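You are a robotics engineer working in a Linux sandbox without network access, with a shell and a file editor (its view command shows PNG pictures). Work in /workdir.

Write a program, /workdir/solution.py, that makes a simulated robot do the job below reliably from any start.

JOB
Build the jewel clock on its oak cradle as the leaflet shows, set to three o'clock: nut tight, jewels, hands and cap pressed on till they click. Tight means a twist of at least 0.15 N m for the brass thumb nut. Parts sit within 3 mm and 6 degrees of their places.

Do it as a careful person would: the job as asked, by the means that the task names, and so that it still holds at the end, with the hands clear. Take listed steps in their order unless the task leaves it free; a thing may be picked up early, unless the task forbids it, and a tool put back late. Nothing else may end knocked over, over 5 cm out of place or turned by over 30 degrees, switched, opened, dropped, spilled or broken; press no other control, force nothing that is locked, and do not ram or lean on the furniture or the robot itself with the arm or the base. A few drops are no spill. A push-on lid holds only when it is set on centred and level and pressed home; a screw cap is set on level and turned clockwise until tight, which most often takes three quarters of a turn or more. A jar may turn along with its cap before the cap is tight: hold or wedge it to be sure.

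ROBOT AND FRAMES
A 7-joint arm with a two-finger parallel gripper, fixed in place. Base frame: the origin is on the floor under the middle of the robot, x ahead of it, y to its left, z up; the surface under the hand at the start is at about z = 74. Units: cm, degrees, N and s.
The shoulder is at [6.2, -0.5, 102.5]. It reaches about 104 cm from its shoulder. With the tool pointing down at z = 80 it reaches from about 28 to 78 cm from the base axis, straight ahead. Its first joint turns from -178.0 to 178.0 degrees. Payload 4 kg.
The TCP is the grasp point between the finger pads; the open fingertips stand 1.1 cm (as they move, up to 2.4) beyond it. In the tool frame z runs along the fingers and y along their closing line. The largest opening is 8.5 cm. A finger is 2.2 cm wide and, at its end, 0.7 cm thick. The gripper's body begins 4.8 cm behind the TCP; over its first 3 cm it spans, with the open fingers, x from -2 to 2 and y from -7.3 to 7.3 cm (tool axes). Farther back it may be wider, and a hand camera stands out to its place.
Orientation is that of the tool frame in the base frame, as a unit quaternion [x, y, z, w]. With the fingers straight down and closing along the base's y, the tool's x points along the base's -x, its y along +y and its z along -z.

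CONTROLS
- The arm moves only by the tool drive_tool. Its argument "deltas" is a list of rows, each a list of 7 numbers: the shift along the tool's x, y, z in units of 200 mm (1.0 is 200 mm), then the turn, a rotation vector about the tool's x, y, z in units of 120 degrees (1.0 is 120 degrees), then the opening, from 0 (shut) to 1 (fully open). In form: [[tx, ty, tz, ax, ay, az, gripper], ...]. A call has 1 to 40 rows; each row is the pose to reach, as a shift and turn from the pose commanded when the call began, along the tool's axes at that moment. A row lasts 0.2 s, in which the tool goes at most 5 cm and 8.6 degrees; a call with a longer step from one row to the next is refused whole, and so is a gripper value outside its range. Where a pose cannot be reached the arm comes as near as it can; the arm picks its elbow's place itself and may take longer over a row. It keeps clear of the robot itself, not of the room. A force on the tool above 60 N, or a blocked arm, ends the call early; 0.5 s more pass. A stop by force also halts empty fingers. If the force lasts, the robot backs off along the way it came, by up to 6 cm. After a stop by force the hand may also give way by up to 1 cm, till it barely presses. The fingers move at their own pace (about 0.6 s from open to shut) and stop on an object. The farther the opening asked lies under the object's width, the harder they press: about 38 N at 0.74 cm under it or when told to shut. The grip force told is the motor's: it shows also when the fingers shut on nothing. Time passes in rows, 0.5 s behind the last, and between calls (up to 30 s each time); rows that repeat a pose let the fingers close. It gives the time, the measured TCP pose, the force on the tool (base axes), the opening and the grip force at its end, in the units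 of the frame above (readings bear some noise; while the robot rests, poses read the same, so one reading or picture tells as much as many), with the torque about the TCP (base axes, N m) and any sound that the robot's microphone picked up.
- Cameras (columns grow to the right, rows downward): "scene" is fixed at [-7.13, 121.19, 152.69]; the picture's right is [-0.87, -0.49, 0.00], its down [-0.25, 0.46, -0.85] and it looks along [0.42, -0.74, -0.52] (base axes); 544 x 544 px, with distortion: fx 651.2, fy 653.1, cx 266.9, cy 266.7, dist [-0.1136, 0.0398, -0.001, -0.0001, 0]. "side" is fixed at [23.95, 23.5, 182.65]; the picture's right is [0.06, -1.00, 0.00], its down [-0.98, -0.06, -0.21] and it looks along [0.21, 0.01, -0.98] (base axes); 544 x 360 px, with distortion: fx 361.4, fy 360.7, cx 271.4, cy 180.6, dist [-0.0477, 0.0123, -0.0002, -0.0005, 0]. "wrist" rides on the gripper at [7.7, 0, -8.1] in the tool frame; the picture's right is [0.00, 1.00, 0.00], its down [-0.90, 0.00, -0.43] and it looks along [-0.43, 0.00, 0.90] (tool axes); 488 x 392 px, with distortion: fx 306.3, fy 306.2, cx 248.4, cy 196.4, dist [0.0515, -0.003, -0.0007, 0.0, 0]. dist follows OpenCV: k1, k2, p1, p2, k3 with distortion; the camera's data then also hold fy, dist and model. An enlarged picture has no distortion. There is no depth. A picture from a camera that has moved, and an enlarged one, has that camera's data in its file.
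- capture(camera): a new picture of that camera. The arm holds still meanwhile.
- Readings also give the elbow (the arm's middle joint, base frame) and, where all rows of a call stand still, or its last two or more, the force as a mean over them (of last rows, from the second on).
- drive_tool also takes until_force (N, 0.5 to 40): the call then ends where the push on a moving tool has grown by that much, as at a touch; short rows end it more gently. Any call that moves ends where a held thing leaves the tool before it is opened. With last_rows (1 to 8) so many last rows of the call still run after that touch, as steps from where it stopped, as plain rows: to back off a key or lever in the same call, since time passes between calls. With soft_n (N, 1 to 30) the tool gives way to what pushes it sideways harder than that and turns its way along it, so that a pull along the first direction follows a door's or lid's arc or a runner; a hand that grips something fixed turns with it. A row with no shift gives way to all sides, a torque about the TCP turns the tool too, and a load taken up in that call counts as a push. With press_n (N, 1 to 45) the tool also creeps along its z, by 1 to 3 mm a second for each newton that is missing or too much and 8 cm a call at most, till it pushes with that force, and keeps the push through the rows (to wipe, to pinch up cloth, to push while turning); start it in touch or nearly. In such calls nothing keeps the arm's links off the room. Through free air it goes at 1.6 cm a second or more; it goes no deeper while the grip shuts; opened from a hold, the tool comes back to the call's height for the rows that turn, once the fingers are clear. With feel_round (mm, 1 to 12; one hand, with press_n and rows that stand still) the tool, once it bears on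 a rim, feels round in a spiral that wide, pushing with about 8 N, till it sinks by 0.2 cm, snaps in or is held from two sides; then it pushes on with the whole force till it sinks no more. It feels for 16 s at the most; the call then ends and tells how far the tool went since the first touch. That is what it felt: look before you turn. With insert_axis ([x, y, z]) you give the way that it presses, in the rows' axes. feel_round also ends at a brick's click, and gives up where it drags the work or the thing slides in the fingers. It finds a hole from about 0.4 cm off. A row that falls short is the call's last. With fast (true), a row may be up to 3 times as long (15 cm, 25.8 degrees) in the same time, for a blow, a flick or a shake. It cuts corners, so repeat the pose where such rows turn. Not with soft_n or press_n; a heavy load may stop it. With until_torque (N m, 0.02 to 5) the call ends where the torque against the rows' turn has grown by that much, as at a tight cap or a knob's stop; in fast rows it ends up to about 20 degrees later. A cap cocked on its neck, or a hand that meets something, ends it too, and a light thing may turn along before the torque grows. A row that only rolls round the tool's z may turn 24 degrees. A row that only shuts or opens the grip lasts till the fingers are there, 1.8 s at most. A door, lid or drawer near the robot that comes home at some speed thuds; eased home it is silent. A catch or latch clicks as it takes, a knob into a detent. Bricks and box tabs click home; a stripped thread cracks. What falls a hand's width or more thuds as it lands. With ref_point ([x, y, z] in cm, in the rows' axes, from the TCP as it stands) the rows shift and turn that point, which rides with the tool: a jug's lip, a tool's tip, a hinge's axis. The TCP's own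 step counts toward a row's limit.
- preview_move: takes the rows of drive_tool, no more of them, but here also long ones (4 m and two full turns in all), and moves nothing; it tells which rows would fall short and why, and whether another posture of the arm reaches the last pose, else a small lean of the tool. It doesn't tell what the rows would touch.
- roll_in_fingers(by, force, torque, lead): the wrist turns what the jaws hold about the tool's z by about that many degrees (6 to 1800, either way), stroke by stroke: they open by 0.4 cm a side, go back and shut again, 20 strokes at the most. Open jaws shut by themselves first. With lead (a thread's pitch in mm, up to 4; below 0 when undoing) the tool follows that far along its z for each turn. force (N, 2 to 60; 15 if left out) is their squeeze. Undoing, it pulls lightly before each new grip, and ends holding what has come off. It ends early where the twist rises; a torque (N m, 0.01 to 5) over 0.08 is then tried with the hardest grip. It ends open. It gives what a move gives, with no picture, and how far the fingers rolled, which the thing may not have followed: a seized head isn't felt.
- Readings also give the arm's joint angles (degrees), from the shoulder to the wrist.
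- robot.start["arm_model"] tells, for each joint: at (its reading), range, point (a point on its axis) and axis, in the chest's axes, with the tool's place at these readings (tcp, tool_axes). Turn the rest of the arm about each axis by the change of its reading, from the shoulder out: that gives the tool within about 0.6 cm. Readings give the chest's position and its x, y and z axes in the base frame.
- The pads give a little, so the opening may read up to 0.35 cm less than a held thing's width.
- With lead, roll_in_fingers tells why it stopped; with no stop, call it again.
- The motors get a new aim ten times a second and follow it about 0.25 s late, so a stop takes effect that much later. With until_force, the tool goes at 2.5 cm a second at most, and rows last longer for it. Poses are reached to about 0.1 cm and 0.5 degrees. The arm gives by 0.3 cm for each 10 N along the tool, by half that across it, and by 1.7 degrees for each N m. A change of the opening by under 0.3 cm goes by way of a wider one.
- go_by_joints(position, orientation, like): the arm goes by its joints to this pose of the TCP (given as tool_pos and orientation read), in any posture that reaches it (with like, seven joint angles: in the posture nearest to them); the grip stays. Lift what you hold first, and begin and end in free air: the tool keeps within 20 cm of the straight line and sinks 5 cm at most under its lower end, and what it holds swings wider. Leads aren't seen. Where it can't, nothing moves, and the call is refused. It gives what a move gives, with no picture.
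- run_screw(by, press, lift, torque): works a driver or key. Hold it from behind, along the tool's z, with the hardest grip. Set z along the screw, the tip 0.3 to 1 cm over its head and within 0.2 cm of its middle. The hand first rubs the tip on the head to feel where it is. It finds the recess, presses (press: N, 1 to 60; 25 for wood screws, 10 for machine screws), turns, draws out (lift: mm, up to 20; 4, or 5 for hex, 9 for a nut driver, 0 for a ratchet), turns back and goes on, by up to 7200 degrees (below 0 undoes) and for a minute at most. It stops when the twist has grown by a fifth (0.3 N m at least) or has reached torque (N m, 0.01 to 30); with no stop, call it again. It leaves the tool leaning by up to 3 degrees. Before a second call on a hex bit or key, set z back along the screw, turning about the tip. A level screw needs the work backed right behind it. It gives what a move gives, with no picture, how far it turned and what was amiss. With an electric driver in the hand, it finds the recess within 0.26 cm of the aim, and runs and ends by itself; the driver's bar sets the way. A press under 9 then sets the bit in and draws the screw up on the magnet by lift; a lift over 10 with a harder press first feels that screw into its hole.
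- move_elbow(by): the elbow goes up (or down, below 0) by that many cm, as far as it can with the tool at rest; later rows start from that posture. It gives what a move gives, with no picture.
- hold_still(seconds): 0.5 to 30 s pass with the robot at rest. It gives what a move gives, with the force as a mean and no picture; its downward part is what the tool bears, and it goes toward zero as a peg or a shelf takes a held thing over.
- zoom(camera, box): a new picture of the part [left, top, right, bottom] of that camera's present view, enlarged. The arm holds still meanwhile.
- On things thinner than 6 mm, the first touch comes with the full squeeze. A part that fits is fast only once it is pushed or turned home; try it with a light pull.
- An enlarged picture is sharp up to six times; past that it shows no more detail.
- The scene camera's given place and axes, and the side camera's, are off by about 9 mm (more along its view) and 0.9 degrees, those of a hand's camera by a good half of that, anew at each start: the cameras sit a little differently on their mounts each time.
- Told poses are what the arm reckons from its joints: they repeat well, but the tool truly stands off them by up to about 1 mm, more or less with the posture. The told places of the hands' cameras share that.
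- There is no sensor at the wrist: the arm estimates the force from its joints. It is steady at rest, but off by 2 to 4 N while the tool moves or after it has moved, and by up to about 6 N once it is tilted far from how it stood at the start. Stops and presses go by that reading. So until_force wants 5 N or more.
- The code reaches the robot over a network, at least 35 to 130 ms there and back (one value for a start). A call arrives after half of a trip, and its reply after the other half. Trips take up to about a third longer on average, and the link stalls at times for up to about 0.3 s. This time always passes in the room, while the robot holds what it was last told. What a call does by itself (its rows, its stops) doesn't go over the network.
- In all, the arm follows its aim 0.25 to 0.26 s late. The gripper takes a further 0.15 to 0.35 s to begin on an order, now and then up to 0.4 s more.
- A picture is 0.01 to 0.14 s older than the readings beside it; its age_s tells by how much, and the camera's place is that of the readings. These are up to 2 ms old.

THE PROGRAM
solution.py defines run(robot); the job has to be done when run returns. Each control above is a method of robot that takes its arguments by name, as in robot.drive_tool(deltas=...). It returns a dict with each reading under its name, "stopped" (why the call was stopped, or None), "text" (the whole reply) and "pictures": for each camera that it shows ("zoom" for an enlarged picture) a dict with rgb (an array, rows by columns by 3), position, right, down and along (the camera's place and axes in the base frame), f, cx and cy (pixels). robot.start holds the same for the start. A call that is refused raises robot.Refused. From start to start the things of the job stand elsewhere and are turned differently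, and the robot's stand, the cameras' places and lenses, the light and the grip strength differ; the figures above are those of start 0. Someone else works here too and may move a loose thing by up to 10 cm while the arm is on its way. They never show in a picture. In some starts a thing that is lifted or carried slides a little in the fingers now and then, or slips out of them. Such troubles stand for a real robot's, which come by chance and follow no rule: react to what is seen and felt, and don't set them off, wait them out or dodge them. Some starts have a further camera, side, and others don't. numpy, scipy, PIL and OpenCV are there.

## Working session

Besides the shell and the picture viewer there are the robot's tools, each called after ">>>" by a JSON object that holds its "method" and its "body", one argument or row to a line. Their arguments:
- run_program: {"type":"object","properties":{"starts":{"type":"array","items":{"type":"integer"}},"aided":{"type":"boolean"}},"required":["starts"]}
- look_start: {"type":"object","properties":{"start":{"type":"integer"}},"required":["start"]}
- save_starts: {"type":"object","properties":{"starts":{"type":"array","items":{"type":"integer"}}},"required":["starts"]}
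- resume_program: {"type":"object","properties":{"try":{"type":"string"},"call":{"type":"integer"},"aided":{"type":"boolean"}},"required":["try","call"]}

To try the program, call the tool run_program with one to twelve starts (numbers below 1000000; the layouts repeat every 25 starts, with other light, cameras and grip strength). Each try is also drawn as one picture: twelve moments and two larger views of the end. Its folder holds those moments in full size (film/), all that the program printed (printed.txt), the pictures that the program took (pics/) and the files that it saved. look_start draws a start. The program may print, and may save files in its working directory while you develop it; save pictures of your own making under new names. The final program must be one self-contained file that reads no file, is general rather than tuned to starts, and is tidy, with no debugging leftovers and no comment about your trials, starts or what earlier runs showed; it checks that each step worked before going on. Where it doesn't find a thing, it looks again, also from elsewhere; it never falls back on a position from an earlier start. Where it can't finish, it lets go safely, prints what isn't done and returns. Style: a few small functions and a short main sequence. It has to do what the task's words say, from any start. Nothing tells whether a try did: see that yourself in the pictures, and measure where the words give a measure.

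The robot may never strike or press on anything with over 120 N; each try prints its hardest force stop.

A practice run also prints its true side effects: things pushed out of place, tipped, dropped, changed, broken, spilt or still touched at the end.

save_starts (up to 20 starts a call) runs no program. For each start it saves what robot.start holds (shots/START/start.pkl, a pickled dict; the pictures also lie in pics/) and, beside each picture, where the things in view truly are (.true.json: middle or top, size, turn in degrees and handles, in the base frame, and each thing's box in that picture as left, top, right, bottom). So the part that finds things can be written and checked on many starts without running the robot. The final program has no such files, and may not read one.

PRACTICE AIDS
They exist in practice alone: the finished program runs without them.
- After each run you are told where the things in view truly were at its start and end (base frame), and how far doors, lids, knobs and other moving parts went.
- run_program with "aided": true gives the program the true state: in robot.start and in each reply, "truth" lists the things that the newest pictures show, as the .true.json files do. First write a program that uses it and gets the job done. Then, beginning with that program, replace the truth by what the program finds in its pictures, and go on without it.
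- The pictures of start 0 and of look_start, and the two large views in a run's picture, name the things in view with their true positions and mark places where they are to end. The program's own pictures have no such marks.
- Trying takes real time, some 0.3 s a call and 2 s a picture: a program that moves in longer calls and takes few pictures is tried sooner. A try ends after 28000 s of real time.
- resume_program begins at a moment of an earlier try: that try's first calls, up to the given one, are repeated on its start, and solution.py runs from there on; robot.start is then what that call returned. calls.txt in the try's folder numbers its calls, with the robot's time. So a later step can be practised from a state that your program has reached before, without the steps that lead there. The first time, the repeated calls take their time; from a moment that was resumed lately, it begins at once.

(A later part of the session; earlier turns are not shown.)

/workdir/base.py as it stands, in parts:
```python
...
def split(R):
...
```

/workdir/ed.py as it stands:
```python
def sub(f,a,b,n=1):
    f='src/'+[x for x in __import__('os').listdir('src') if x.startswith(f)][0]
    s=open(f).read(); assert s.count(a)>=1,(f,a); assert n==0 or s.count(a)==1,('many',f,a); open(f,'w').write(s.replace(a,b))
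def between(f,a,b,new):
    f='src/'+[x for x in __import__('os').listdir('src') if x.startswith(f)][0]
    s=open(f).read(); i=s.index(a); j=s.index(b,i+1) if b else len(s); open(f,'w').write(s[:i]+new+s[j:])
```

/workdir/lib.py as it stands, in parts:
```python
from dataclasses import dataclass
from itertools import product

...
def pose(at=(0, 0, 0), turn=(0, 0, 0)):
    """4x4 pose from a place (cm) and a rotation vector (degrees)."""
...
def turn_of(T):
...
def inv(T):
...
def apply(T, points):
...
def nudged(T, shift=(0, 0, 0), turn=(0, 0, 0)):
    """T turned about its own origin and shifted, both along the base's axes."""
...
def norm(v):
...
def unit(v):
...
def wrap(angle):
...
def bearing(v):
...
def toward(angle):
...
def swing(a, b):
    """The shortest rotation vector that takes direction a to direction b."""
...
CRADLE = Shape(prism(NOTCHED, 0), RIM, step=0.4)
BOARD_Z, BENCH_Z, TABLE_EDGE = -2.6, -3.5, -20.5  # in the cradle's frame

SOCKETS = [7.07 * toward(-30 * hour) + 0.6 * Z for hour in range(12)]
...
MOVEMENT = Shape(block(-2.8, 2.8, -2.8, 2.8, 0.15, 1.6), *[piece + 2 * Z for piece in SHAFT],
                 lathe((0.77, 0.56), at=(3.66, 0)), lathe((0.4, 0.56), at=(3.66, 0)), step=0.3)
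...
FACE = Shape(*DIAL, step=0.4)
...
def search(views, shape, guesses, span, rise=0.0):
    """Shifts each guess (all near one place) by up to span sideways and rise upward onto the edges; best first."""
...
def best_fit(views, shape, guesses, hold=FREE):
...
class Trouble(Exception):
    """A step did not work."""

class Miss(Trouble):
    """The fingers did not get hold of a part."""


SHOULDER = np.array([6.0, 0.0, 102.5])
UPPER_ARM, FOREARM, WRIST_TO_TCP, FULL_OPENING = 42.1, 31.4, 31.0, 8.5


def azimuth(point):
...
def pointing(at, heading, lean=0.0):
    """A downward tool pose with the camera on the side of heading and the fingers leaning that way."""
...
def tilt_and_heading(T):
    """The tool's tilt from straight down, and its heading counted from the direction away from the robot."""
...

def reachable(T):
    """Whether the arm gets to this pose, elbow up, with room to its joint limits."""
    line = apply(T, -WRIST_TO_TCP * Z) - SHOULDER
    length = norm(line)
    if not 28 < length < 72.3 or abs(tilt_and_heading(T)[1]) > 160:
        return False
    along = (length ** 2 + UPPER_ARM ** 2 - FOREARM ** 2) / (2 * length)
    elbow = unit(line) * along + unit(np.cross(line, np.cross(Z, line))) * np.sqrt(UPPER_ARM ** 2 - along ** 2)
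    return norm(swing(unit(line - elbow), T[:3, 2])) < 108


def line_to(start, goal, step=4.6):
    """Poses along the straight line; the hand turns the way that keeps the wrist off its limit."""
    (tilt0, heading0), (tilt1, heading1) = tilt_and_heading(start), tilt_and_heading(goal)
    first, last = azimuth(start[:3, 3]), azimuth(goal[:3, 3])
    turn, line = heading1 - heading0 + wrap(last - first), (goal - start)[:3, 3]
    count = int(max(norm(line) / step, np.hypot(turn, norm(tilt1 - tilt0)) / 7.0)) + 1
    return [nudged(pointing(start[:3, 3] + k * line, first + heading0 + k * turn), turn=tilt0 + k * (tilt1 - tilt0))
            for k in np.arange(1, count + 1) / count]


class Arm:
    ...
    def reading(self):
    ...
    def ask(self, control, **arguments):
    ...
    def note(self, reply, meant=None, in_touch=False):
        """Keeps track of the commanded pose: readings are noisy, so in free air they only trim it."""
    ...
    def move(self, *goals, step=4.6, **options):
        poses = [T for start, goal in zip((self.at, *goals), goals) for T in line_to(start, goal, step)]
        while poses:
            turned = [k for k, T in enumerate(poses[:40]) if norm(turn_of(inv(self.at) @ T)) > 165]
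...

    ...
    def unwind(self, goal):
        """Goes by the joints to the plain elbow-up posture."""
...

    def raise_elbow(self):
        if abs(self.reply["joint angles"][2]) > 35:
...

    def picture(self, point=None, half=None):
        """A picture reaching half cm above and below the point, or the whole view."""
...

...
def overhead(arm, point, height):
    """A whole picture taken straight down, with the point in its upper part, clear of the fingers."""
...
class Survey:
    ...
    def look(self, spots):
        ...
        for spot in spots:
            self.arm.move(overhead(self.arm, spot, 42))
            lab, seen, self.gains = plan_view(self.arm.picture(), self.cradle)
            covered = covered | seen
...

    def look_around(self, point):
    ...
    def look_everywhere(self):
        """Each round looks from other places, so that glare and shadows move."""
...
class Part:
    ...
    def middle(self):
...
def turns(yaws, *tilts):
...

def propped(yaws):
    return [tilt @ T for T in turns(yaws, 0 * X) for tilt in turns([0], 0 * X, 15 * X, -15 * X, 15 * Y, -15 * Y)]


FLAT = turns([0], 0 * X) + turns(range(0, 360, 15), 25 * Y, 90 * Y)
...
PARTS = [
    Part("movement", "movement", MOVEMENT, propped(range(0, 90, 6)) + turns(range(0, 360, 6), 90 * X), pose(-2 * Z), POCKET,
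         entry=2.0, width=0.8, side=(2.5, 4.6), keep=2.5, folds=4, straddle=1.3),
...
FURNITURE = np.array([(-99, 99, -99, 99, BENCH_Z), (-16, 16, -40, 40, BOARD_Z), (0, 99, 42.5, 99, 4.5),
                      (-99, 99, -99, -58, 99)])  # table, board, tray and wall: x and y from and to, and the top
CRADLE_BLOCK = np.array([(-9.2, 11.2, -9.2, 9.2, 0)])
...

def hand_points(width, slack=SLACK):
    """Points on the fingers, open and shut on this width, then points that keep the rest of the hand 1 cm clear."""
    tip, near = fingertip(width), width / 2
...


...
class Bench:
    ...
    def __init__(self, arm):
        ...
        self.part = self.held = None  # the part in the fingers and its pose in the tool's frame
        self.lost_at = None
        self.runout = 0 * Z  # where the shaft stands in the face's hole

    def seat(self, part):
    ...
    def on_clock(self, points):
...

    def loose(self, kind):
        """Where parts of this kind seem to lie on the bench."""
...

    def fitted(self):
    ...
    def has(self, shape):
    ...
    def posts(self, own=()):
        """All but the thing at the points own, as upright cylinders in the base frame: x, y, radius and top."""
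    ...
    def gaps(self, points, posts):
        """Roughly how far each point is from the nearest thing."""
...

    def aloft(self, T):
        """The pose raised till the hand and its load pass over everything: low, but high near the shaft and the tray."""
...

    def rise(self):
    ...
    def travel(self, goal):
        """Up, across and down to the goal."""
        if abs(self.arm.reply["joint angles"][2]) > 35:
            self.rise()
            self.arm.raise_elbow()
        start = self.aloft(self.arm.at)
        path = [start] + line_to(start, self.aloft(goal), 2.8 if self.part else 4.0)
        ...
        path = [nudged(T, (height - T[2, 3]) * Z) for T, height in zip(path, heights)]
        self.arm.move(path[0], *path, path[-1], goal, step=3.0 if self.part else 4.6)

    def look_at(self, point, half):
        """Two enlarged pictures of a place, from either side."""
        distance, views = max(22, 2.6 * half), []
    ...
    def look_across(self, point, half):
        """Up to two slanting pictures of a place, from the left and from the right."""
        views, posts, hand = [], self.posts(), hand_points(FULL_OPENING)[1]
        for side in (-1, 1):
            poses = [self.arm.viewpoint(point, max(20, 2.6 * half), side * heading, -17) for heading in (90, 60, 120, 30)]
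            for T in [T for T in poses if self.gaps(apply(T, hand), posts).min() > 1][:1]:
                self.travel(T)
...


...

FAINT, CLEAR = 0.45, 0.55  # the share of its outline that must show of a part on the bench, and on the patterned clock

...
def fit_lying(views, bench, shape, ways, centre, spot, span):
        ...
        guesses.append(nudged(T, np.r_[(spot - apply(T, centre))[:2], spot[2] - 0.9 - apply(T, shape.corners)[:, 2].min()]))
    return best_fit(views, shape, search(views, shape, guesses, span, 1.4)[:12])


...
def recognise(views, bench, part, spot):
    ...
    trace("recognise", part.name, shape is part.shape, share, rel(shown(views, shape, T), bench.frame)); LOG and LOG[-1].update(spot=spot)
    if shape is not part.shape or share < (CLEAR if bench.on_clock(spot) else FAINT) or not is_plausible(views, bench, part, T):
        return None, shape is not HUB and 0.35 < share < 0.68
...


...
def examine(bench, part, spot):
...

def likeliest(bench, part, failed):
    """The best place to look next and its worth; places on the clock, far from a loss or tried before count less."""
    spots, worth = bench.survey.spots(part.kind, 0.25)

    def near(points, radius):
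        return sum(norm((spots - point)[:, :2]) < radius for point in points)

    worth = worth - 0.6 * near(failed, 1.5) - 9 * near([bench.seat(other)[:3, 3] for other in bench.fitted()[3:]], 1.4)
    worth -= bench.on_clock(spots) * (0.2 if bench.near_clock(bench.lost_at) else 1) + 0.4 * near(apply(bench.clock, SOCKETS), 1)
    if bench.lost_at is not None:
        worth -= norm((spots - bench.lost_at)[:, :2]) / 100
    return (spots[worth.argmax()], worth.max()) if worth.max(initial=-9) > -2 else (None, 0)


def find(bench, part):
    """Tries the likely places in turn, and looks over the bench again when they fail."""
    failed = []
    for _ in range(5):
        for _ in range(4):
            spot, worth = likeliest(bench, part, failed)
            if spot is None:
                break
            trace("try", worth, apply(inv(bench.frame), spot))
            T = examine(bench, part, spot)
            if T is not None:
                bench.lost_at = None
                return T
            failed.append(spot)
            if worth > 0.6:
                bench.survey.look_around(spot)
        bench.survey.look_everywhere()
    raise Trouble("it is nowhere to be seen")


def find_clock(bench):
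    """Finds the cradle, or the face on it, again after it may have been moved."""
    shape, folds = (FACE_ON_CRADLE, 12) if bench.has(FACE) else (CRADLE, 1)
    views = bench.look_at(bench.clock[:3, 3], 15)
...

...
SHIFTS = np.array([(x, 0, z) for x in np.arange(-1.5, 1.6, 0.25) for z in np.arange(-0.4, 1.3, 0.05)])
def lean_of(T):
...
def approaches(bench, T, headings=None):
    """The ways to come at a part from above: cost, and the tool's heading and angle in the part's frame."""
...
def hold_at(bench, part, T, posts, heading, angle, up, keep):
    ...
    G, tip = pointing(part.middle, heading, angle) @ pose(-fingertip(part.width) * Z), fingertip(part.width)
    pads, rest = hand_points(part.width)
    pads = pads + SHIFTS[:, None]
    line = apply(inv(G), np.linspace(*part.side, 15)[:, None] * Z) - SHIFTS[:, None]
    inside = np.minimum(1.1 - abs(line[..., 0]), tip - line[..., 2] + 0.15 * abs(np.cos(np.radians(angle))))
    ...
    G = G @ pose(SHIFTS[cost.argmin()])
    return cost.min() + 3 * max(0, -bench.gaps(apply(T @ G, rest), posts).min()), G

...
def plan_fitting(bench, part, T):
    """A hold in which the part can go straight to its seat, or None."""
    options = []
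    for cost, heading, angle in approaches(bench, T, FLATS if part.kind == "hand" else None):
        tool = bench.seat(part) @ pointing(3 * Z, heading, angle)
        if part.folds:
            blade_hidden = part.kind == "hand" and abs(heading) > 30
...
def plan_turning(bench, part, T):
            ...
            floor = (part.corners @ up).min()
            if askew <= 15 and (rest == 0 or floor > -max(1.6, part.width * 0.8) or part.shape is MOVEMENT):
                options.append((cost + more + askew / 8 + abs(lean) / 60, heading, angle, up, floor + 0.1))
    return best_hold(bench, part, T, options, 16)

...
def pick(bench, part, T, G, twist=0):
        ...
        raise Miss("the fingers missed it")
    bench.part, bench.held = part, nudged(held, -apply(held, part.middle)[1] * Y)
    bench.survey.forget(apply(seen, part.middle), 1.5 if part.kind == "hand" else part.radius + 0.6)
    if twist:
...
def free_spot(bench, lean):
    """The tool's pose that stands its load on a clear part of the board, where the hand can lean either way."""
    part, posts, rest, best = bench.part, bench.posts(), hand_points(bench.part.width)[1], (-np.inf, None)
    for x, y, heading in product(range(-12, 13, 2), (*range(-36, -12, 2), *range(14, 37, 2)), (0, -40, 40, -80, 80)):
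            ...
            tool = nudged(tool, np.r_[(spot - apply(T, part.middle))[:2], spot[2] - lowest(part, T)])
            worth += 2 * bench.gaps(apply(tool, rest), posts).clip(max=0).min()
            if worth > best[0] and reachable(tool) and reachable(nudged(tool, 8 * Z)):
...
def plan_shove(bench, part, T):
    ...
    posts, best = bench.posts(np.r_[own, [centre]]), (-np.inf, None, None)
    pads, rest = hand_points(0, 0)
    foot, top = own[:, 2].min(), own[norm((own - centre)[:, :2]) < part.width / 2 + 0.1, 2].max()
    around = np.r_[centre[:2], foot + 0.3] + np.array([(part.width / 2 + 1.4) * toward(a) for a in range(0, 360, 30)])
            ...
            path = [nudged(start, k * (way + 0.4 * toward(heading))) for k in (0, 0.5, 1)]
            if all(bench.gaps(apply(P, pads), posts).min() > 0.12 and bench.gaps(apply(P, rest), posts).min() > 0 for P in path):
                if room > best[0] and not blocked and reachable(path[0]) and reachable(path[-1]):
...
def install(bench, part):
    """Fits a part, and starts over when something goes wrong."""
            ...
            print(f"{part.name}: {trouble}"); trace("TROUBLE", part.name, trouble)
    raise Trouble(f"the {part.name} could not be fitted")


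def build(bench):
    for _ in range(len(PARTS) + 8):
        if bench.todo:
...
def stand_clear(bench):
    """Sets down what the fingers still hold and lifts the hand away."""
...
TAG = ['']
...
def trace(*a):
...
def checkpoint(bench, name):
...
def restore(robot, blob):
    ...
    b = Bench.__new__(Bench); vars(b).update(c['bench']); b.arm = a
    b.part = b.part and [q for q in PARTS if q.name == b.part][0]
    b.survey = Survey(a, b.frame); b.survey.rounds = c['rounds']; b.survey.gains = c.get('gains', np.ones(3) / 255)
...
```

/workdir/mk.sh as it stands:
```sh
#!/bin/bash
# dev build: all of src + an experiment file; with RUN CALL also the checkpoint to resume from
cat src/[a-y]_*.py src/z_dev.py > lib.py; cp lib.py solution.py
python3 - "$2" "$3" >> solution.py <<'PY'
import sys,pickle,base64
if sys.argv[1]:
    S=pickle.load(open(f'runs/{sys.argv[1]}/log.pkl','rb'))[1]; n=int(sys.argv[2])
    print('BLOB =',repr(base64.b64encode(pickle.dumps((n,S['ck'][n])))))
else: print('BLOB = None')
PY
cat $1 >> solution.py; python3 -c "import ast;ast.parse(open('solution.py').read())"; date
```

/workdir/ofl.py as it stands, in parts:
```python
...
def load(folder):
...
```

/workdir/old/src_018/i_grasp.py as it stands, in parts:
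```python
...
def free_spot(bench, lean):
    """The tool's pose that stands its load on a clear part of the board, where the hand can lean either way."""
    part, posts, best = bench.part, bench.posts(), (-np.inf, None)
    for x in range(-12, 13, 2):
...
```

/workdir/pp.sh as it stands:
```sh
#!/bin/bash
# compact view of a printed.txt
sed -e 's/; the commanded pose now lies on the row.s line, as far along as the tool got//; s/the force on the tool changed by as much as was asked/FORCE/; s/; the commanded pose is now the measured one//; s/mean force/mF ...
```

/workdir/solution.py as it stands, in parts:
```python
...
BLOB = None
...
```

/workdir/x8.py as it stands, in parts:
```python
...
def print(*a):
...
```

View /workdir/start0/pics/000_scene.png

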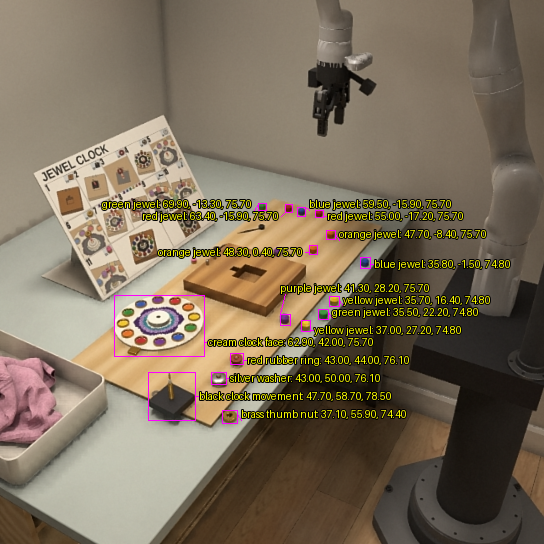

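```bash
cd /workdir && cat > elb.py <<'E'
import pickle,re,numpy as np,glob
from lib import *
rows=[]
for run in sorted(glob.glob('runs/018*')+glob.glob('runs/020*')+glob.glob('runs/017*')):
    S=pickle.load(open(f'{run}/log.pkl','rb'))[1]
    last=None
    for n,name,k,text in S['calls']:
        d=dict(l.split(': ',1) for l in text.split('\n') if ': ' in l)
        if 'joint angles' not in d or name=='zoom': continue
        f=lambda s: np.array([float(x) for x in re.findall(r'-?[\d.]+',s)])
        T=pose(f(d['tool_pos']),Rotation.from_quat(f(d['orientation'])).as_rotvec(degrees=True)); J=f(d['joint angles']); E=f(d['elbow'])
        if run.endswith('018_start4') and n>690: break
        if last is not None and norm(E-last)<3: continue
        last=E
        line=unit(apply(T,-31*Z)-SHOULDER); left=unit(np.cross(Z,line)); up=np.cross(line,left)
        sw=np.degrees(np.arctan2((E-SHOULDER)@left,(E-SHOULDER)@up))
        cop=np.degrees(np.arctan2(-T[:3,2]@left,-T[:3,2]@up))
        rows.append([sw,cop,tilt_and_heading(T)[1],lean_of(T),name=='move_elbow',wrap(bearing(line)-azimuth(T[:3,3])),n,int(run.split('start')[1])])
A=np.array(rows,float); A=A[A[:,4]==0]; print(len(A))
M=np.c_[A[:,1],A[:,2]]; c=np.linalg.lstsq(M,A[:,0],rcond=None)[0]; r=A[:,0]-M@c
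print(c,r.std(),np.percentile(abs(r),[50,90,99,100]))
print(A[abs(A[:,1])>20].round()[:40])
print(A[np.argsort(-abs(r))[:15]].round())
E
python3 elb.py
```

```text
3676
[ 0.89 -0.34] 9.831017882881138 [ 6.7  15.54 26.66 45.09]
[[-40. -32.  16.  55.   0. -11. 447.   1.]
 [-42. -35.  16.  55.   0. -11. 449.   1.]
 [-40. -32.  16.  55.   0. -11. 453.   1.]
 [ 26.  20. -89.  20.   0.  11. 147.   4.]
 [ 54.  55. -50.  55.   0.  25. 685.   4.]
 [ 56.  56. -52.  55.   0.  26. 688.   4.]
 [-38. -54.  33.  55.   0. -28. 448.   5.]
 [-37. -56.  32.  55.   0. -27. 450.   5.]
 [-37. -52.  32.  55.   0. -27. 454.   5.]
 [-52. -55.  54.  55.   0. -42. 299.  11.]
 [-52. -54.  56.  55.   0. -42. 301.  11.]
 [-50. -55.  56.  55.   0. -42. 305.  11.]]
[[  -8.  -16. -152.  -25.    0.  -11.  935.    1.]
 [  -9.  -12.  119.   15.    0.   -6.  607.    9.]
 [   9.    3. -138.    4.    0.    1.   36.    4.]
 [  -3.  -16. -151.  -25.    0.  -12.  940.    1.]
 [  14.   -0. -158.    0.    0.   -0.   39.    1.]
 [  14.   -0. -157.    0.    0.   -0.   36.    1.]
 [  10.    3. -138.    4.    0.    1.   36.    4.]
 [  -2.  -16. -151.  -25.    0.  -12.  937.    1.]
 [ -28.  -17.  146.   12.    0.   -8.  530.    9.]
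 [   1.  -16. -151.  -25.    0.  -12.  938.    1.]
 [ -35.    0.   -0.  -35.    0.    0.  456.    5.]
 [  -5.    0.  120.   -0.    0.    0.  487.    2.]
 [  -6.   -0.  120.    0.    0.    0.  526.    2.]
 [  -6.   -0.  120.   -0.    0.   -0.  531.    2.]
 [  -7.   -0.  120.    0.    0.   -0.  492.    2.]]
```

```bash
cd /workdir && cp -r src old/src_022 && cat > e1.py <<'E'
from ed import *
# ---- arm
between('d_','def reachable(T):','def line_to','''def reach_to(T):
    return apply(T, -WRIST_TO_TCP * Z) - SHOULDER


def elbow_of(T):
    """Where the elbow will stand: about in the fingers' plane, and giving way a little to the hand's heading."""
    line = reach_to(T)
    along = (norm(line) ** 2 + UPPER_ARM ** 2 - FOREARM ** 2) / (2 * norm(line))
    out = apply(pose(turn=unit(line) * tilt_and_heading(T)[1] / 4), unit(np.cross(line, np.cross(line, T[:3, 2]))))
    return SHOULDER + unit(line) * along + out * np.sqrt(max(0, UPPER_ARM ** 2 - along ** 2))


def reachable(T):
    """Whether the arm gets to this pose with room to its joint limits."""
    if not 28 < norm(reach_to(T)) < 72.3 or abs(tilt_and_heading(T)[1]) > 160:
        return False
    return norm(swing(SHOULDER + reach_to(T) - elbow_of(T), T[:3, 2])) < 108


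def drawn_in(T):
    """The pose, moved toward the robot if it lies past the arm's full stretch."""
    line = reach_to(T)
    return nudged(T, -max(0, norm(line[:2]) - np.sqrt(72.8 ** 2 - line[2] ** 2)) * toward(bearing(line)))


''')
sub('d_','''        poses = [T for start, goal in zip((self.at, *goals), goals) for T in line_to(start, goal, step)]
''','''        goals = [drawn_in(goal) for goal in goals]
        poses = [T for start, goal in zip((self.at, *goals), goals) for T in line_to(start, goal, step)]
''')
between('d_','    def raise_elbow','    def picture','''    def sags(self):
        """Whether the elbow has swung aside; under a leaning hand that is as it should be."""
        return abs(self.reply["joint angles"][2]) > 35 and norm(tilt_and_heading(self.at)[0]) < 20

    def is_wound_up(self):
        """Whether the wrist has flipped over or stands at a limit."""
        twist, bend, roll = self.reply["joint angles"][4:]
        return abs(twist) > 90 and bend < 0 or max(abs(twist), abs(roll)) > 173

    def straighten(self, middle):
        """In free air, brings the arm back to its plain posture; it unwinds high over the bench's middle."""
        if self.is_wound_up():
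            spot = SHOULDER + 50 * toward(azimuth(middle))
            over = nudged(self.at, spot - self.at[:3, 3], wrap(azimuth(spot) - azimuth(self.at[:3, 3])) * Z)
            self.move(nudged(self.at, 5 * Z), over); trace("UNWIND", self.reply["joint angles"])
            self.unwind(pointing(spot + 3 * Z, azimuth(spot))); trace("unwound", self.reply["joint angles"])
        elif self.sags():
            self.note(self.ask("move_elbow", by=20))

''')
sub('f_','''            self.arm.move(overhead(self.arm, spot, 42))
''','''            self.arm.straighten(self.cradle[:3, 3])
            self.arm.move(overhead(self.arm, spot, 42))
''')
# ---- bench
sub('b_','BOARD_Z, BENCH_Z, TABLE_EDGE = -2.6, -3.5, -20.5','BOARD_Z, BENCH_Z, TABLE_EDGE, WALL = -2.6, -3.5, -20.5, -58')
sub('h_','(-99, 99, -99, -58, 99)','(-99, 99, -99, WALL, 99)')
sub('h_','''    def aloft(self, T):''','''    def leeway(self, T, posts, width):
        """How far the hand's body stays clear of things at this pose, and the elbow of the wall."""
        elbow = apply(inv(self.frame), elbow_of(T))[1] - WALL - 11
        return min(self.gaps(apply(T, hand_points(width)[1]), posts).min(), elbow)

    def aloft(self, T):''')
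sub('h_','''        if abs(self.arm.reply["joint angles"][2]) > 35:
            self.rise()
            self.arm.raise_elbow()
''','''        if self.arm.sags() or self.arm.is_wound_up():
            self.rise()
            self.arm.straighten(self.frame[:3, 3])
''')
sub('h_','''goal, step=3.0 if self.part else 4.6)
''','''goal, step=3.0 if self.part else 4.6)
        if norm((self.arm.at - drawn_in(goal))[:3, 3]) > 1 or norm(turn_of(inv(goal) @ self.arm.at)) > 4:
            raise Trouble("the arm did not get there")
''')
sub('h_','views, posts, hand = [], self.posts(), hand_points(FULL_OPENING)[1]','views, posts = [], self.posts()')
sub('h_','if self.gaps(apply(T, hand), posts).min() > 1][:1]','if self.leeway(T, posts, FULL_OPENING) > 1][:1]')
sub('h_','def hand_points(width','@cache\ndef hand_points(width')
sub('a_','from itertools','from functools import cache\nfrom itertools')
sub('i_','''    pads, rest = hand_points(part.width)
    pads = pads + SHIFTS[:, None]
''','''    pads = hand_points(part.width)[0] + SHIFTS[:, None]
''')
sub('i_','3 * max(0, -bench.gaps(apply(T @ G, rest), posts).min()), G','3 * max(0, -bench.leeway(T @ G, posts, part.width)), G')
sub('i_','part, posts, rest, best = bench.part, bench.posts(), hand_points(bench.part.width)[1], (-np.inf, None)','part, posts, best = bench.part, bench.posts(), (-np.inf, None)')
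sub('i_','worth += 2 * bench.gaps(apply(tool, rest), posts).clip(max=0).min()','worth += 2 * min(0, bench.leeway(tool, posts, part.width))')
sub('i_','    pads, rest = hand_points(0, 0)\n','    pads = hand_points(0, 0)[0]\n')
sub('i_','and bench.gaps(apply(P, rest), posts).min() > 0 for','and bench.leeway(P, posts, 0) > 0 for')
# ---- flat parts fall flat by themselves
sub('i_','''            if askew <= 15 and (rest == 0 or floor > -max(1.6, part.width * 0.8) or part.shape is MOVEMENT):
                options.append((cost + more + askew / 8 + abs(lean) / 60, heading, angle, up, floor + 0.1))
''','''            if askew <= leeway and (rest == 0 or floor > -max(1.6, part.width * 0.8) or part.shape is MOVEMENT):
                options.append((cost + more + 2 * askew / leeway + abs(lean) / 60, heading, angle, up, floor + min(0.1, part.keep)))
'''.replace('leeway','slack'))
sub('i_','''    options = []
    for cost, heading, angle in approaches(bench, T):
        for rest, more in [(0, 0), (90, 4), (-90, 4), (180, 8)]:
''','''    options, (slack, rests) = [], (40, [0]) if part.turns is FLAT else (15, [0, 90, -90, 180])  # a flat part falls flat
    for cost, heading, angle in approaches(bench, T):
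        for rest in rests:
''')
sub('i_','cost + more + 2 * askew','cost + abs(rest) / 22 + 2 * askew')
# ---- finding
sub('g_','''tilt in turns([0], 0 * X, 15 * X, -15 * X, 15 * Y, -15 * Y)]''','''tilt in turns([0], 0 * X, *[tip * toward(a) for tip, a in tips])]''')
sub('g_','''def propped(yaws):
''','''def propped(yaws, *steeper):
    tips = [*product([15], range(0, 360, 90)), *product(steeper, range(0, 360, 45))]
''')
sub('g_','propped(range(0, 90, 6))','propped(range(0, 90, 6), 28)')
sub('h_','''    return best_fit(views, shape, search(views, shape, guesses, span, 1.4)[:12])''','''    rise = 2.4 if shape is MOVEMENT and bench.on_clock(spot) else 1.4
    return best_fit(views, shape, search(views, shape, guesses, span, rise)[:12])''')
sub('h_','''    def loose(self, kind):''','''    def on_dial(self, points):
        """Which points lie over the face, whose pattern can pass for parts."""
        dial = self.clock[:3, 3:].T if self.has(FACE) else self.survey.spots("face", 0.45)[0][:1]
        return (norm(points[..., None, :2] - dial[:, :2]) < 9.2).any(-1)

    def loose(self, kind):''')
sub('h_','share < (CLEAR if bench.on_clock(spot) else FAINT)','share < (CLEAR if shape is not FACE and bench.on_dial(spot) else FAINT)')
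sub('h_','and on the patterned clock','and on the face')
between('h_','def likeliest','def find_clock','''def likeliest(bench, part, failed):
    """The best place to look next and its worth; places on the face, far from a loss or tried before count less."""
    spots, worth = bench.survey.spots(part.kind, 0.25)

    def near(points, radius):
        return sum(norm((spots - point)[:, :2]) < radius for point in points)

    worth = worth - 0.6 * near(failed, 1.5) - 9 * near([bench.seat(other)[:3, 3] for other in bench.fitted()[3:]], 1.4)
    worth -= bench.on_dial(spots) * (part.shape is not FACE) * (0.2 + 0.4 * near(apply(bench.clock, SOCKETS), 1))
    worth -= (bench.on_clock(spots) | bench.on_dial(spots) * (part.shape is not FACE)) * 0.8 * ~np.bool_(near(bench.losses, 12))
    if bench.lost_at is not None:
        worth -= ((norm((spots - bench.lost_at)[:, :2]) - 8) / 30).clip(0, 0.6)
    return (spots[worth.argmax()], worth.max()) if worth.max(initial=-9) > -2 else (None, 0)


def find(bench, part):
    """Tries the likely places in turn, and looks over the bench again when they fail."""
    failed = []
    for sweep in range(4):
        if sweep:
            bench.survey.look_everywhere()
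        for _ in range(4):
            spot, worth = likeliest(bench, part, failed)
            if spot is None:
                break
            trace("try", worth, apply(inv(bench.frame), spot))
            T = examine(bench, part, spot)
            if T is not None:
                bench.lost_at = None
                return T
            failed.append(spot)
            if worth > 0.6:
                bench.survey.look_around(spot)
    raise Lost(f"the {part.name} is nowhere to be seen")


''')
E
python3 e1.py; grep -n "lost_at" src/*.py | wc -l
```

```text
11
```

```bash
cd /workdir && cat > e2.py <<'E'
from ed import *
between('h_','def likeliest','def find_clock','''def likeliest(bench, part):
    """The best place to look next and its worth; places on the clock, far from a loss or tried before count less."""
    spots, worth = bench.survey.spots(part.kind, 0.25)

    def near(points, radius):
        return sum(norm((spots - point)[:, :2]) < radius for point in points)

    on_dial = bench.on_dial(spots) & (part.shape is not FACE)
    away = np.full(len(spots), 99) if bench.lost_at is None else norm((spots - bench.lost_at)[:, :2])
    worth = worth - 0.6 * near(bench.tried, 1.5) - 9 * near([bench.seat(other)[:3, 3] for other in bench.fitted()[3:]], 1.4)
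    worth -= on_dial * (0.2 + 0.4 * near(apply(bench.clock, SOCKETS), 1)) + (on_dial | bench.on_clock(spots)) * 0.8 * (away > 14)
    worth += 0.6 - ((away - 8) / 30).clip(0, 0.6)
    return (spots[worth.argmax()], worth.max()) if worth.max(initial=-9) > -2 else (None, 0)


def find(bench, part):
    """Tries the likely places in turn, and looks over the bench again when they fail."""
    for sweep in range(4):
        if sweep:
            bench.survey.look_everywhere()
        for _ in range(4):
            spot, worth = likeliest(bench, part)
            if spot is None:
                break
            trace("try", worth, apply(inv(bench.frame), spot))
            bench.tried.append(spot)
            T = examine(bench, part, spot)
            if T is not None:
                bench.lost_at = None
                return T
            if worth > 0.6:
                bench.survey.look_around(spot)
    raise Impasse(f"the {part.name} is nowhere to be seen")


''')
sub('h_','''        self.lost_at = None
''','''        self.lost_at, self.tried = None, []  # where a part was last lost, and where the next one was sought in vain
''')
sub('i_','''    bench.part, bench.held = part, nudged(held, -apply(held, part.middle)[1] * Y)
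''','''    bench.part, bench.held, bench.tried = part, nudged(held, -apply(held, part.middle)[1] * Y), []
''')
sub('d_','''class Miss(Trouble):
    """The fingers did not get hold of a part."""
''','''class Miss(Trouble):
    """The fingers did not get hold of a part."""


class Impasse(Exception):
    """The job cannot go on."""
''')
sub('k_','raise Trouble(f"the {part.name} could not be fitted")','raise Impasse(f"the {part.name} could not be fitted")')
sub('k_','''        build(bench)
    except Trouble as trouble:''','''        build(bench)
    except (Trouble, Impasse) as trouble:''')
sub('z_',"b.part = b.part and","b.tried = getattr(b, 'tried', []); b.part = b.part and")
E
python3 e2.py; ./mk.sh x0.py; cat x0.py; for r in 022_start12 022_start3 022_start5; do echo $r; ./pp.sh $r 'hold|hub|colour' 150 | grep -n -E "DROP|==|TROUBLE" | head -8; done
```

```text
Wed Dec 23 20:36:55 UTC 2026

022_start12
3:[37] == next movement 53.3 J3 3.5
8:[48] DROP movement [0 -0.01 3.19]
9:[50] TROUBLE movement dropped for the test
55:[262] TROUBLE movement it is nowhere to be seen
99:[459] TROUBLE movement it is nowhere to be seen
142:[648] TROUBLE movement it is nowhere to be seen
187:[856] TROUBLE movement it is nowhere to be seen
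235:[1073] TROUBLE movement it is nowhere to be seen
022_start3
3:[35] == next movement 53.4 J3 4.7
8:[46] DROP movement [-0.01 0 3.21]
9:[48] TROUBLE movement dropped for the test
13:[68] == next rubber ring 100.7 J3 -5.3
18:[79] DROP rubber ring [-3.48 7.36 6.69]
19:[81] TROUBLE rubber ring dropped for the test
35:[133] == turned rubber ring 218.9 J3 12.3
43:[152] == turned rubber ring 252.7 J3 13.9
022_start5
3:[35] == next movement 47.4 J3 1.8
8:[46] DROP movement [0 0 3.2]
9:[48] TROUBLE movement dropped for the test
13:[67] == next rubber ring 91.3 J3 -2.4
18:[78] DROP rubber ring [-3.48 7.35 6.7]
19:[80] TROUBLE rubber ring dropped for the test
28:[112] TROUBLE rubber ring the fingers cannot get at it
32:[128] TROUBLE rubber ring the fingers cannot get at it
```

```bash
cd /workdir && cat > x9.py <<'E'

def main(robot):
    bench = restore(robot, BLOB); arm = bench.arm
    arm.reply = robot.start; arm.at = arm.reading(); arm.opening = min(8.5, arm.width)
    try:
        FIRST(bench)
        for _ in range(COUNT):
            TAG[0] = bench.todo[0].name; checkpoint(bench, "next " + bench.todo[0].name)
            install(bench, bench.todo[0]); bench.todo.pop(0)
    except (Trouble, Impasse) as t:
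        print("END", t)
    stand_clear(bench)
E
(cat x9.py; echo 'COUNT=2; FIRST=recover') > xx.py; ./mk.sh xx.py 022_start12 37; grep -n -E "^ *(49|50|51)\b" runs/022_start12/calls.txt | cut -c1-200
```

```text
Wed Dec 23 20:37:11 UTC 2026
49:49 74.8 s drive_tool
50:50 76.2 s drive_tool
51:51 76.9 s drive_tool
```

>>> {"method": "resume_program", "body": {
  "try": "022_start12",
  "call": 50
}}

```text
start 12: the program ran to its end; ended at 174 s after 64 calls; force stops 0; side effects: none; picture: runs/023_start12/film.png
truly, at the start (base frame, cm): black clock movement middle [30.7, 40.4, 78.5], turned -125.0 degrees; red rubber ring middle [20.5, 54.4, 76.1], turned -45.0 degrees; cream clock face middle [34.9, 68.7, 75.7], turned -51.0 degrees; silver washer middle [16.3, 58.7, 76.1], turned -45.0 degrees; brass thumb nut middle [24.2, 56.1, 75.3], turned 69.0 degrees; red jewel middle [73.2, 17.7, 75.7], turned 50.0 degrees; orange jewel middle [60.1, 20.1, 75.7], turned -62.0 degrees; yellow jewel middle [68.1, 50.0, 74.8], turned 87.0 degrees; green jewel middle [62.7, 23.8, 75.7], turned -29.0 degrees; blue jewel middle [80.5, 29.3, 75.7], turned 146.0 degrees; purple jewel middle [28.2, 47.9, 75.7], turned 77.0 degrees; red jewel middle [35.6, 34.6, 75.7], turned -20.0 degrees; orange jewel middle [59.1, 13.7, 75.7], turned 80.0 degrees; yellow jewel middle [69.9, 25.1, 75.7], turned -90.0 degrees; green jewel middle [56.3, 23.2, 75.7], turned -66.0 degrees; blue jewel middle [67.3, 41.9, 75.7], turned -66.0 degrees
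truly, at the end (base frame, cm): black clock movement middle [46.5, 45.9, 79.1], turned -45.0 degrees; red rubber ring middle [45.9, 45.3, 77.3], turned -67.0 degrees; cream clock face middle [34.9, 68.7, 75.7], turned -51.0 degrees; silver washer middle [16.3, 58.7, 76.1], turned -45.0 degrees; brass thumb nut middle [24.2, 56.1, 75.3], turned 69.0 degrees; red jewel middle [73.2, 17.7, 75.7], turned 50.0 degrees; orange jewel middle [60.1, 20.1, 75.7], turned -62.0 degrees; yellow jewel middle [68.1, 50.0, 74.8], turned 87.0 degrees; green jewel middle [62.7, 23.8, 75.7], turned -29.0 degrees; blue jewel middle [80.5, 29.3, 75.7], turned 146.0 degrees; purple jewel middle [28.2, 47.9, 75.7], turned 77.0 degrees; red jewel middle [35.6, 34.6, 75.7], turned -20.0 degrees; orange jewel middle [59.1, 13.7, 75.7], turned 80.0 degrees; yellow jewel middle [69.9, 25.1, 75.7], turned -90.0 degrees; green jewel middle [56.3, 23.2, 75.7], turned -66.0 degrees; blue jewel middle [67.3, 41.9, 75.7], turned -66.0 degrees
```

```bash
cd /workdir && ./pp.sh 023_start12 'hub|colour' 170 | head -30; (cat x9.py; echo 'COUNT=1; FIRST=lambda b: None') > xx.py; ./mk.sh xx.py 022_start3 133
```

```text
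[47] clock 0.76 [-0.01 0.1 0 0. 0 -0.07]
[47] == next movement 88.8 J3 -3.2
[51] seated movement 0.4 [-0.16 0.02 0.17 -0.23 0.13 0.29]
[51] try 2.05 [0.67 -0.17 1.3]
[55] recognise movement True 0.71 [0.84 -0.04 -0.92 0.37 -24.27 -0.42]
[60] recognise movement True 0.66 [0.82 -0.06 -0.94 0.22 -24.33 -0.31]
[60] hold 0.1 0.28 [np.float64(360.6803303220395), 0] 24.33 -3.3
[62] above 0.71 [0 0 0. 0.04 0 0.08] [-0.03 0 0.02 0.01 0.03 0.04]
[65] grip 0.77 24.0
[69] in hand 0.71 [0.03 0.02 -0.02 0.3 0.03 -0.03] 0.77
[69] mark 0.91 [-0.02 -0.04 0 0. 0 0.07]
[71] in F [1.1, -1.5, 3.6] Tz -0.1 w 0.77 
[71] gap -0.01 [0.04 0.04]
[73] let go F [2.0, 0.0, -0.8] Tz -0.09 w 1.54 
[78] seated movement 0.8 [0.06 0.06 0.1 0.64 -0.23 0.19]
[78] == next rubber ring 142.6 J3 -3.0
[78] try 0.99 [-11.5 24.83 -1.9]
[82] recognise rubber ring True 0.86 [-11.52 24.52 -1.56 -0.01 0.45 -0.1]
[82] hold 0.2 0.0 [np.float64(389.9598479123589), 0] -0.0 -0.15
[84] above 0.8 [0. -0.03 0 0 0 0.] [0. 0.01 -0.01 0.04 -0.04 -0.04]
[87] grip 2.3 11.5
[91] in hand 0.76 [-0.05 0.04 -0.11 -1.85 0.02 0] 2.3
[91] mark 0.84 [-0.03 -0.03 0 0 0 0]
[93] in F [0.9, -1.0, 0.3] Tz -0.07 w 2.27 
[93] gap -0.29 [0.01 -0.01]
[94] let go F [0.9, -0.7, -0.6] Tz -0.09 w 3.07 
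[99] seated rubber ring 0.68 [0.02 0.05 0.06 0 0.08 -2.38]
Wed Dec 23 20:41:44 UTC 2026
```

>>> {"method": "resume_program", "body": {
  "try": "022_start3",
  "call": 133
}}

```text
start 3: the program ran to its end; ended at 313 s after 57 calls; force stops 0; side effects: none; picture: runs/024_start3/film.png
truly, at the start (base frame, cm): black clock movement middle [47.3, 40.3, 78.5], turned -117.0 degrees; red rubber ring middle [48.0, 49.0, 76.1], turned -90.0 degrees; cream clock face middle [64.4, 53.0, 75.7], turned -90.0 degrees; silver washer middle [48.0, 55.0, 76.1], turned -90.0 degrees; brass thumb nut middle [51.6, 52.5, 75.3], turned 154.0 degrees; red jewel middle [68.9, 10.2, 75.7], turned -120.0 degrees; orange jewel middle [72.8, 0.0, 75.7], turned -174.0 degrees; yellow jewel middle [42.3, -8.0, 74.8], turned 27.0 degrees; green jewel middle [72.8, 4.5, 75.7], turned -172.0 degrees; blue jewel middle [53.5, -4.3, 75.7], turned 47.0 degrees; purple jewel middle [63.6, 9.9, 75.7], turned 156.0 degrees; red jewel middle [40.8, 29.6, 74.8], turned 67.0 degrees; orange jewel middle [40.6, 12.1, 74.8], turned 136.0 degrees; yellow jewel middle [52.8, 2.4, 75.7], turned 114.0 degrees; green jewel middle [68.8, 4.2, 75.7], turned -172.0 degrees; blue jewel middle [63.4, 1.0, 75.7], turned -71.0 degrees
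truly, at the end (base frame, cm): black clock movement middle [60.4, 24.5, 79.1], turned -90.0 degrees; red rubber ring middle [59.5, 24.6, 77.3], turned 0.0 degrees; cream clock face middle [64.4, 53.0, 75.7], turned -90.0 degrees; silver washer middle [48.0, 55.0, 76.1], turned -90.0 degrees; brass thumb nut middle [51.6, 52.5, 75.3], turned 154.0 degrees; red jewel middle [68.9, 10.2, 75.7], turned -120.0 degrees; orange jewel middle [72.8, 0.0, 75.7], turned -174.0 degrees; yellow jewel middle [42.3, -8.0, 74.8], turned 27.0 degrees; green jewel middle [72.8, 4.5, 75.7], turned -172.0 degrees; blue jewel middle [53.5, -4.3, 75.7], turned 47.0 degrees; purple jewel middle [63.6, 9.9, 75.7], turned 156.0 degrees; red jewel middle [40.8, 29.6, 74.8], turned 67.0 degrees; orange jewel middle [40.6, 12.1, 74.8], turned 136.0 degrees; yellow jewel middle [52.8, 2.4, 75.7], turned 114.0 degrees; green jewel middle [68.8, 4.2, 75.7], turned -172.0 degrees; blue jewel middle [63.4, 1.0, 75.7], turned -71.0 degrees
rubber ring: it slipped out of the fingers
```

```bash
cd /workdir && ./pp.sh 024_start3 'hub|colour' 170 | head -40; (cat x9.py; echo 'COUNT=1; FIRST=recover') > xx.py; ./mk.sh xx.py 022_start5 67
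```

```text
[133] == next rubber ring 218.9 J3 12.3
[133] try 2.5 [-4.33 -36. -1.9]
[137] recognise rubber ring True 0.82 [-3.91 -35.87 -1.45 -121.58 19.58 123.66]
[142] recognise rubber ring True 0.77 [-3.91 -35.88 -1.45 -118.13 7.42 117.07]
[142] hold none
[142] hold 0.29 1.93 [np.float64(185.9701393145616), -55] 35.0 -0.15
[144] above 0.77 [0 0.02 -0.01 0.14 0.01 0] [0.01 0 -0.02 -0.19 -0.08 0.02]
[147] grip 2.21 14.3
[148] spot 3.45 -35.0 [-5.03 -36.23 -0.29] 0.0
[150] down F [1.0, 2.1, 1.6] Tz -0.03 w 2.21 stopped in row 6: FORCE
[152] == turned rubber ring 254.9 J3 7.2
[152] try 3.14 [-6. -36. -1.9]
[156] recognise rubber ring True 0.83 [-5.99 -36.01 -2.65 0.55 0.81 -6.11]
[156] hold 1.9 0.01 [np.float64(351.2664546354239), 0] -0.0 -1.37
[158] above 0.84 [-0.03 -0.01 0 0. 0 0.] [0. 0.02 0.02 0.02 -0.07 -0.03]
[161] TROUBLE rubber ring it slipped out of the fingers
[167] try 0.76 [-6.17 -35.67 -1.9]
[171] recognise rubber ring True 0.81 [-5.94 -35.88 -2.63 0.93 0.89 -4.28]
[171] hold 1.9 0.01 [np.float64(351.842274137528), 0] -0.0 -1.53
[173] above 0.84 [0 -0.01 0 0. 0 0] [0.01 0.02 -0.01 -0.08 0.08 -0.13]
[176] grip 2.25 14.0
[180] in hand 0.75 [-0.04 -0.02 -0.13 -3.19 -1.09 -0.01] 2.25
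[180] mark 0.81 [-0.07 0.02 0 0. 0 0.]
[182] in F [-0.1, 1.5, 0.2] Tz -0.09 w 2.25 
[182] gap -0.26 [0.02 -0.02]
[183] let go F [0.2, 2.0, -0.6] Tz -0.03 w 3.09 
[188] seated rubber ring 0.81 [0.04 0.04 0.03 -0.23 0.41 -0.37]
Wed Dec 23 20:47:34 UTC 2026
```

>>> {"method": "resume_program", "body": {
  "try": "022_start5",
  "call": 80
}}

```text
start 5: the program ran to its end; ended at 431 s after 205 calls; force stops 0; side effects: none; picture: runs/025_start5/film.png
truly, at the start (base frame, cm): black clock movement middle [24.3, 53.3, 78.5], turned -45.0 degrees; red rubber ring middle [17.0, 58.0, 76.1], turned -45.0 degrees; cream clock face middle [25.0, 74.4, 75.7], turned 40.0 degrees; silver washer middle [12.7, 62.2, 76.1], turned -45.0 degrees; brass thumb nut middle [40.1, 66.7, 75.3], turned -83.0 degrees; red jewel middle [57.1, 31.0, 75.7], turned 20.0 degrees; orange jewel middle [34.0, 36.0, 75.7], turned -102.0 degrees; yellow jewel middle [75.3, 38.3, 75.7], turned 94.0 degrees; green jewel middle [53.4, 13.3, 75.0], turned -43.0 degrees; blue jewel middle [68.0, 26.2, 75.7], turned 61.0 degrees; purple jewel middle [50.2, 16.3, 74.8], turned 23.0 degrees; red jewel middle [67.5, 45.3, 75.7], turned 109.0 degrees; orange jewel middle [62.1, 9.0, 75.0], turned -131.0 degrees; yellow jewel middle [42.2, 24.3, 74.8], turned 53.0 degrees; green jewel middle [63.0, 13.2, 75.7], turned -69.0 degrees; blue jewel middle [50.9, 25.7, 75.7], turned -12.0 degrees
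truly, at the end (base frame, cm): black clock movement middle [43.0, 49.4, 79.1], turned -45.0 degrees; red rubber ring middle [42.4, 48.8, 77.3], turned -51.0 degrees; cream clock face middle [25.0, 74.4, 75.7], turned 40.0 degrees; silver washer middle [12.7, 62.2, 76.1], turned -45.0 degrees; brass thumb nut middle [40.1, 66.7, 75.3], turned -83.0 degrees; red jewel middle [57.1, 31.0, 75.7], turned 20.0 degrees; orange jewel middle [34.0, 36.0, 75.7], turned -102.0 degrees; yellow jewel middle [75.3, 38.3, 75.7], turned 94.0 degrees; green jewel middle [53.4, 13.3, 75.0], turned -43.0 degrees; blue jewel middle [68.0, 26.2, 75.7], turned 61.0 degrees; purple jewel middle [50.2, 16.3, 74.8], turned 23.0 degrees; red jewel middle [67.5, 45.3, 75.7], turned 109.0 degrees; orange jewel middle [62.1, 9.0, 75.0], turned -131.0 degrees; yellow jewel middle [42.2, 24.3, 74.8], turned 53.0 degrees; green jewel middle [63.0, 13.2, 75.7], turned -69.0 degrees; blue jewel middle [50.9, 25.7, 75.7], turned -12.0 degrees
rubber ring: the fingers missed it
rubber ring: the fingers missed it
```

```bash
cd /workdir && ./pp.sh 025_start5 'hub|colour' 170 | head -70; python3 jt.py 024_start3 158 163 | cut -c1-250
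```

```text
[77] clock 0.85 [0.02 0.04 0 0 0 -0.03]
[77] == next rubber ring 122.8 J3 0.2
[81] seated rubber ring 0.16 [0.01 0 0.06 -0.03 0.03 -0.47]
[81] try 1.45 [-3.83 7. 1.3]
[85] recognise rubber ring True 0.83 [-3.55 7.27 0.07 -0.04 0.15 1.02]
[85] hold 1.9 0.01 [np.float64(373.6957750676844), 0] -0.0 -0.83
[87] above 0.75 [-0.02 -0.02 0 0 0 0.] [-0.01 0.01 0.01 0.06 -0.07 -0.05]
[91] grip 1.67 1.1
[93] TROUBLE rubber ring the fingers missed it
[103] clock 0.86 [0.01 0.05 0 0. 0 -0.03]
[107] seated rubber ring 0.17 [0.01 -0.02 0.03 -0.06 0.03 -2.82]
[107] try 0.86 [-3.83 6.83 1.3]
[111] recognise rubber ring True 0.73 [-3.54 7.18 0.05 0 1.25 0.57]
[111] hold 1.9 0.0 [np.float64(374.4890026874074), 0] -0.0 -0.74
[113] above 0.81 [0.01 0.01 0 0 0 0] [-0.01 0.02 0.03 0.01 -0.05 0.11]
[117] grip 1.81 1.7
[118] TROUBLE rubber ring the fingers missed it
[128] clock 0.86 [0.03 0.04 0 0. 0 -0.03]
[132] seated rubber ring 0.17 [-0.04 -0.04 -0.03 -0.02 0.06 -1.64]
[132] try 0.44 [14.67 -20. -1.9]
[136] recognise rubber ring True 0.35 [15.38 -20.13 -2.08 -30.21 7.64 146.85]
[141] recognise rubber ring True 0.29 [15.35 -20.21 -2.11 -37.2 -0.6 171.7]
[141] try 0.41 [-14. -42. -1.9]
[145] recognise rubber ring True 0.29 [-14.35 -41.83 -3.08 -27.51 4.01 168.8]
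[145] try 0.4 [-2.33 -22.33 -1.9]
[149] recognise rubber ring True 0.31 [-1.99 -23.21 -1.46 30.63 2.61 -134.59]
[149] try 0.28 [10. -14.5 -1.9]
[153] recognise rubber ring True 0.26 [9.78 -14.79 -2.78 -30.35 7.06 130.47]
[170] try 0.58 [-15.33 -3.83 -1.9]
[174] recognise rubber ring True 0.33 [-15.04 -3.08 -2.25 26.88 12.3 -122.33]
[174] try 0.26 [-3.67 6.67 1.3]
[178] recognise rubber ring True 0.89 [-3.49 7.22 0.11 0.13 0.13 0.26]
[178] hold 1.9 0.01 [np.float64(374.67608558603905), 0] -0.0 -0.8
[178] shove 0.3 [-5.15 8.84 2.55] [-3.59 7.28 2.55]
[181] shoved F [0.7, 1.2, 3.3] Tz 0.02 w 0.0 stopped in row 8: FORCE
[187] == turned rubber ring 288.9 J3 13.2
[191] seated rubber ring 0.18 [0.04 -0.03 0.06 -0.04 0.03 3.37]
[191] try -0.12 [5.5 22.83 -1.9]
[195] recognise rubber ring True 0.49 [4.94 22.7 -1.95 5.53 22.58 -51.97]
[200] recognise rubber ring True 0.45 [5.61 25.32 -2.28 -82.47 58.62 77.59]
[200] try -0.15 [14.83 -19.83 -1.9]
[204] recognise rubber ring True 0.35 [15.38 -20.18 -2.1 -28.9 5.48 132.8]
[209] recognise rubber ring True 0.3 [15.46 -20.24 -2.07 36.7 2.37 -141.18]
[209] try -0.21 [-2.33 -22.33 -1.9]
[215] recognise rubber ring True 0.31 [-2.05 -23.18 -1.62 30.33 4.93 -135.3]
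[215] try -0.28 [-14.67 -41.67 -1.9]
[219] recognise rubber ring True 0.31 [-14. -42.01 -2.15 -38.3 -4.31 156.3]
[236] try -0.3 [10. -14.33 -1.9]
[240] recognise rubber ring True 0.26 [9.82 -14.83 -2.68 -31.5 7.03 126.39]
[240] try -0.33 [6.67 37. -1.9]
[244] recognise rubber ring True 0.46 [6.28 36.64 -2.2 -5.63 25.28 30.13]
[249] recognise rubber ring True 0.39 [6.26 36.84 -1.96 1.31 2.98 -2.36]
[249] try -0.36 [-2.83 6. 1.3]
[253] recognise rubber ring True 0.89 [-2.95 6.71 0.03 -0.02 0.94 -0.64]
[253] hold 1.9 0.0 [np.float64(375.7575916873991), 0] -0.0 -0.16
[255] above 0.78 [-0.01 -0.02 0 0 0 0.] [0. 0 0 0.08 -0.02 0.2]
[258] grip 2.28 11.9
[262] in hand 0.77 [0.08 0.01 -0.24 5.6 0.01 0.01] 2.28
[262] mark 0.83 [0. -0.03 0 0. 0 0.]
[264] in F [0.2, 1.1, 0.0] Tz 0.12 w 2.28 
[264] gap -0.33 [-0.01 0.01]
[265] let go F [0.2, 1.3, 0.2] Tz 0.05 w 3.12 
[270] seated rubber ring 0.82 [0.03 0.04 0.13 -0.03 0.35 -5.87]
159 drive_ P 53 -11 80 J -10 42 6 97 -6 42 4 E 33 -5 134
160 drive_ P 53 -11 77 J -10 44 6 97 -6 39 4 E 35 -6 133
161 drive_ P 53 -12 78 J -10 44 6 97 -6 40 4 E 34 -6 133 stopped in row 2: the held thing left the tool; the commanded pose is now the measured one
162 drive_ P 53 -12 83 J -10 38 6 95 -5 47 4 E 32 -5 136
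163 drive_ P 53 -12 92 J -9 30 7 89 -4 61 2 E 27 -4 139
```

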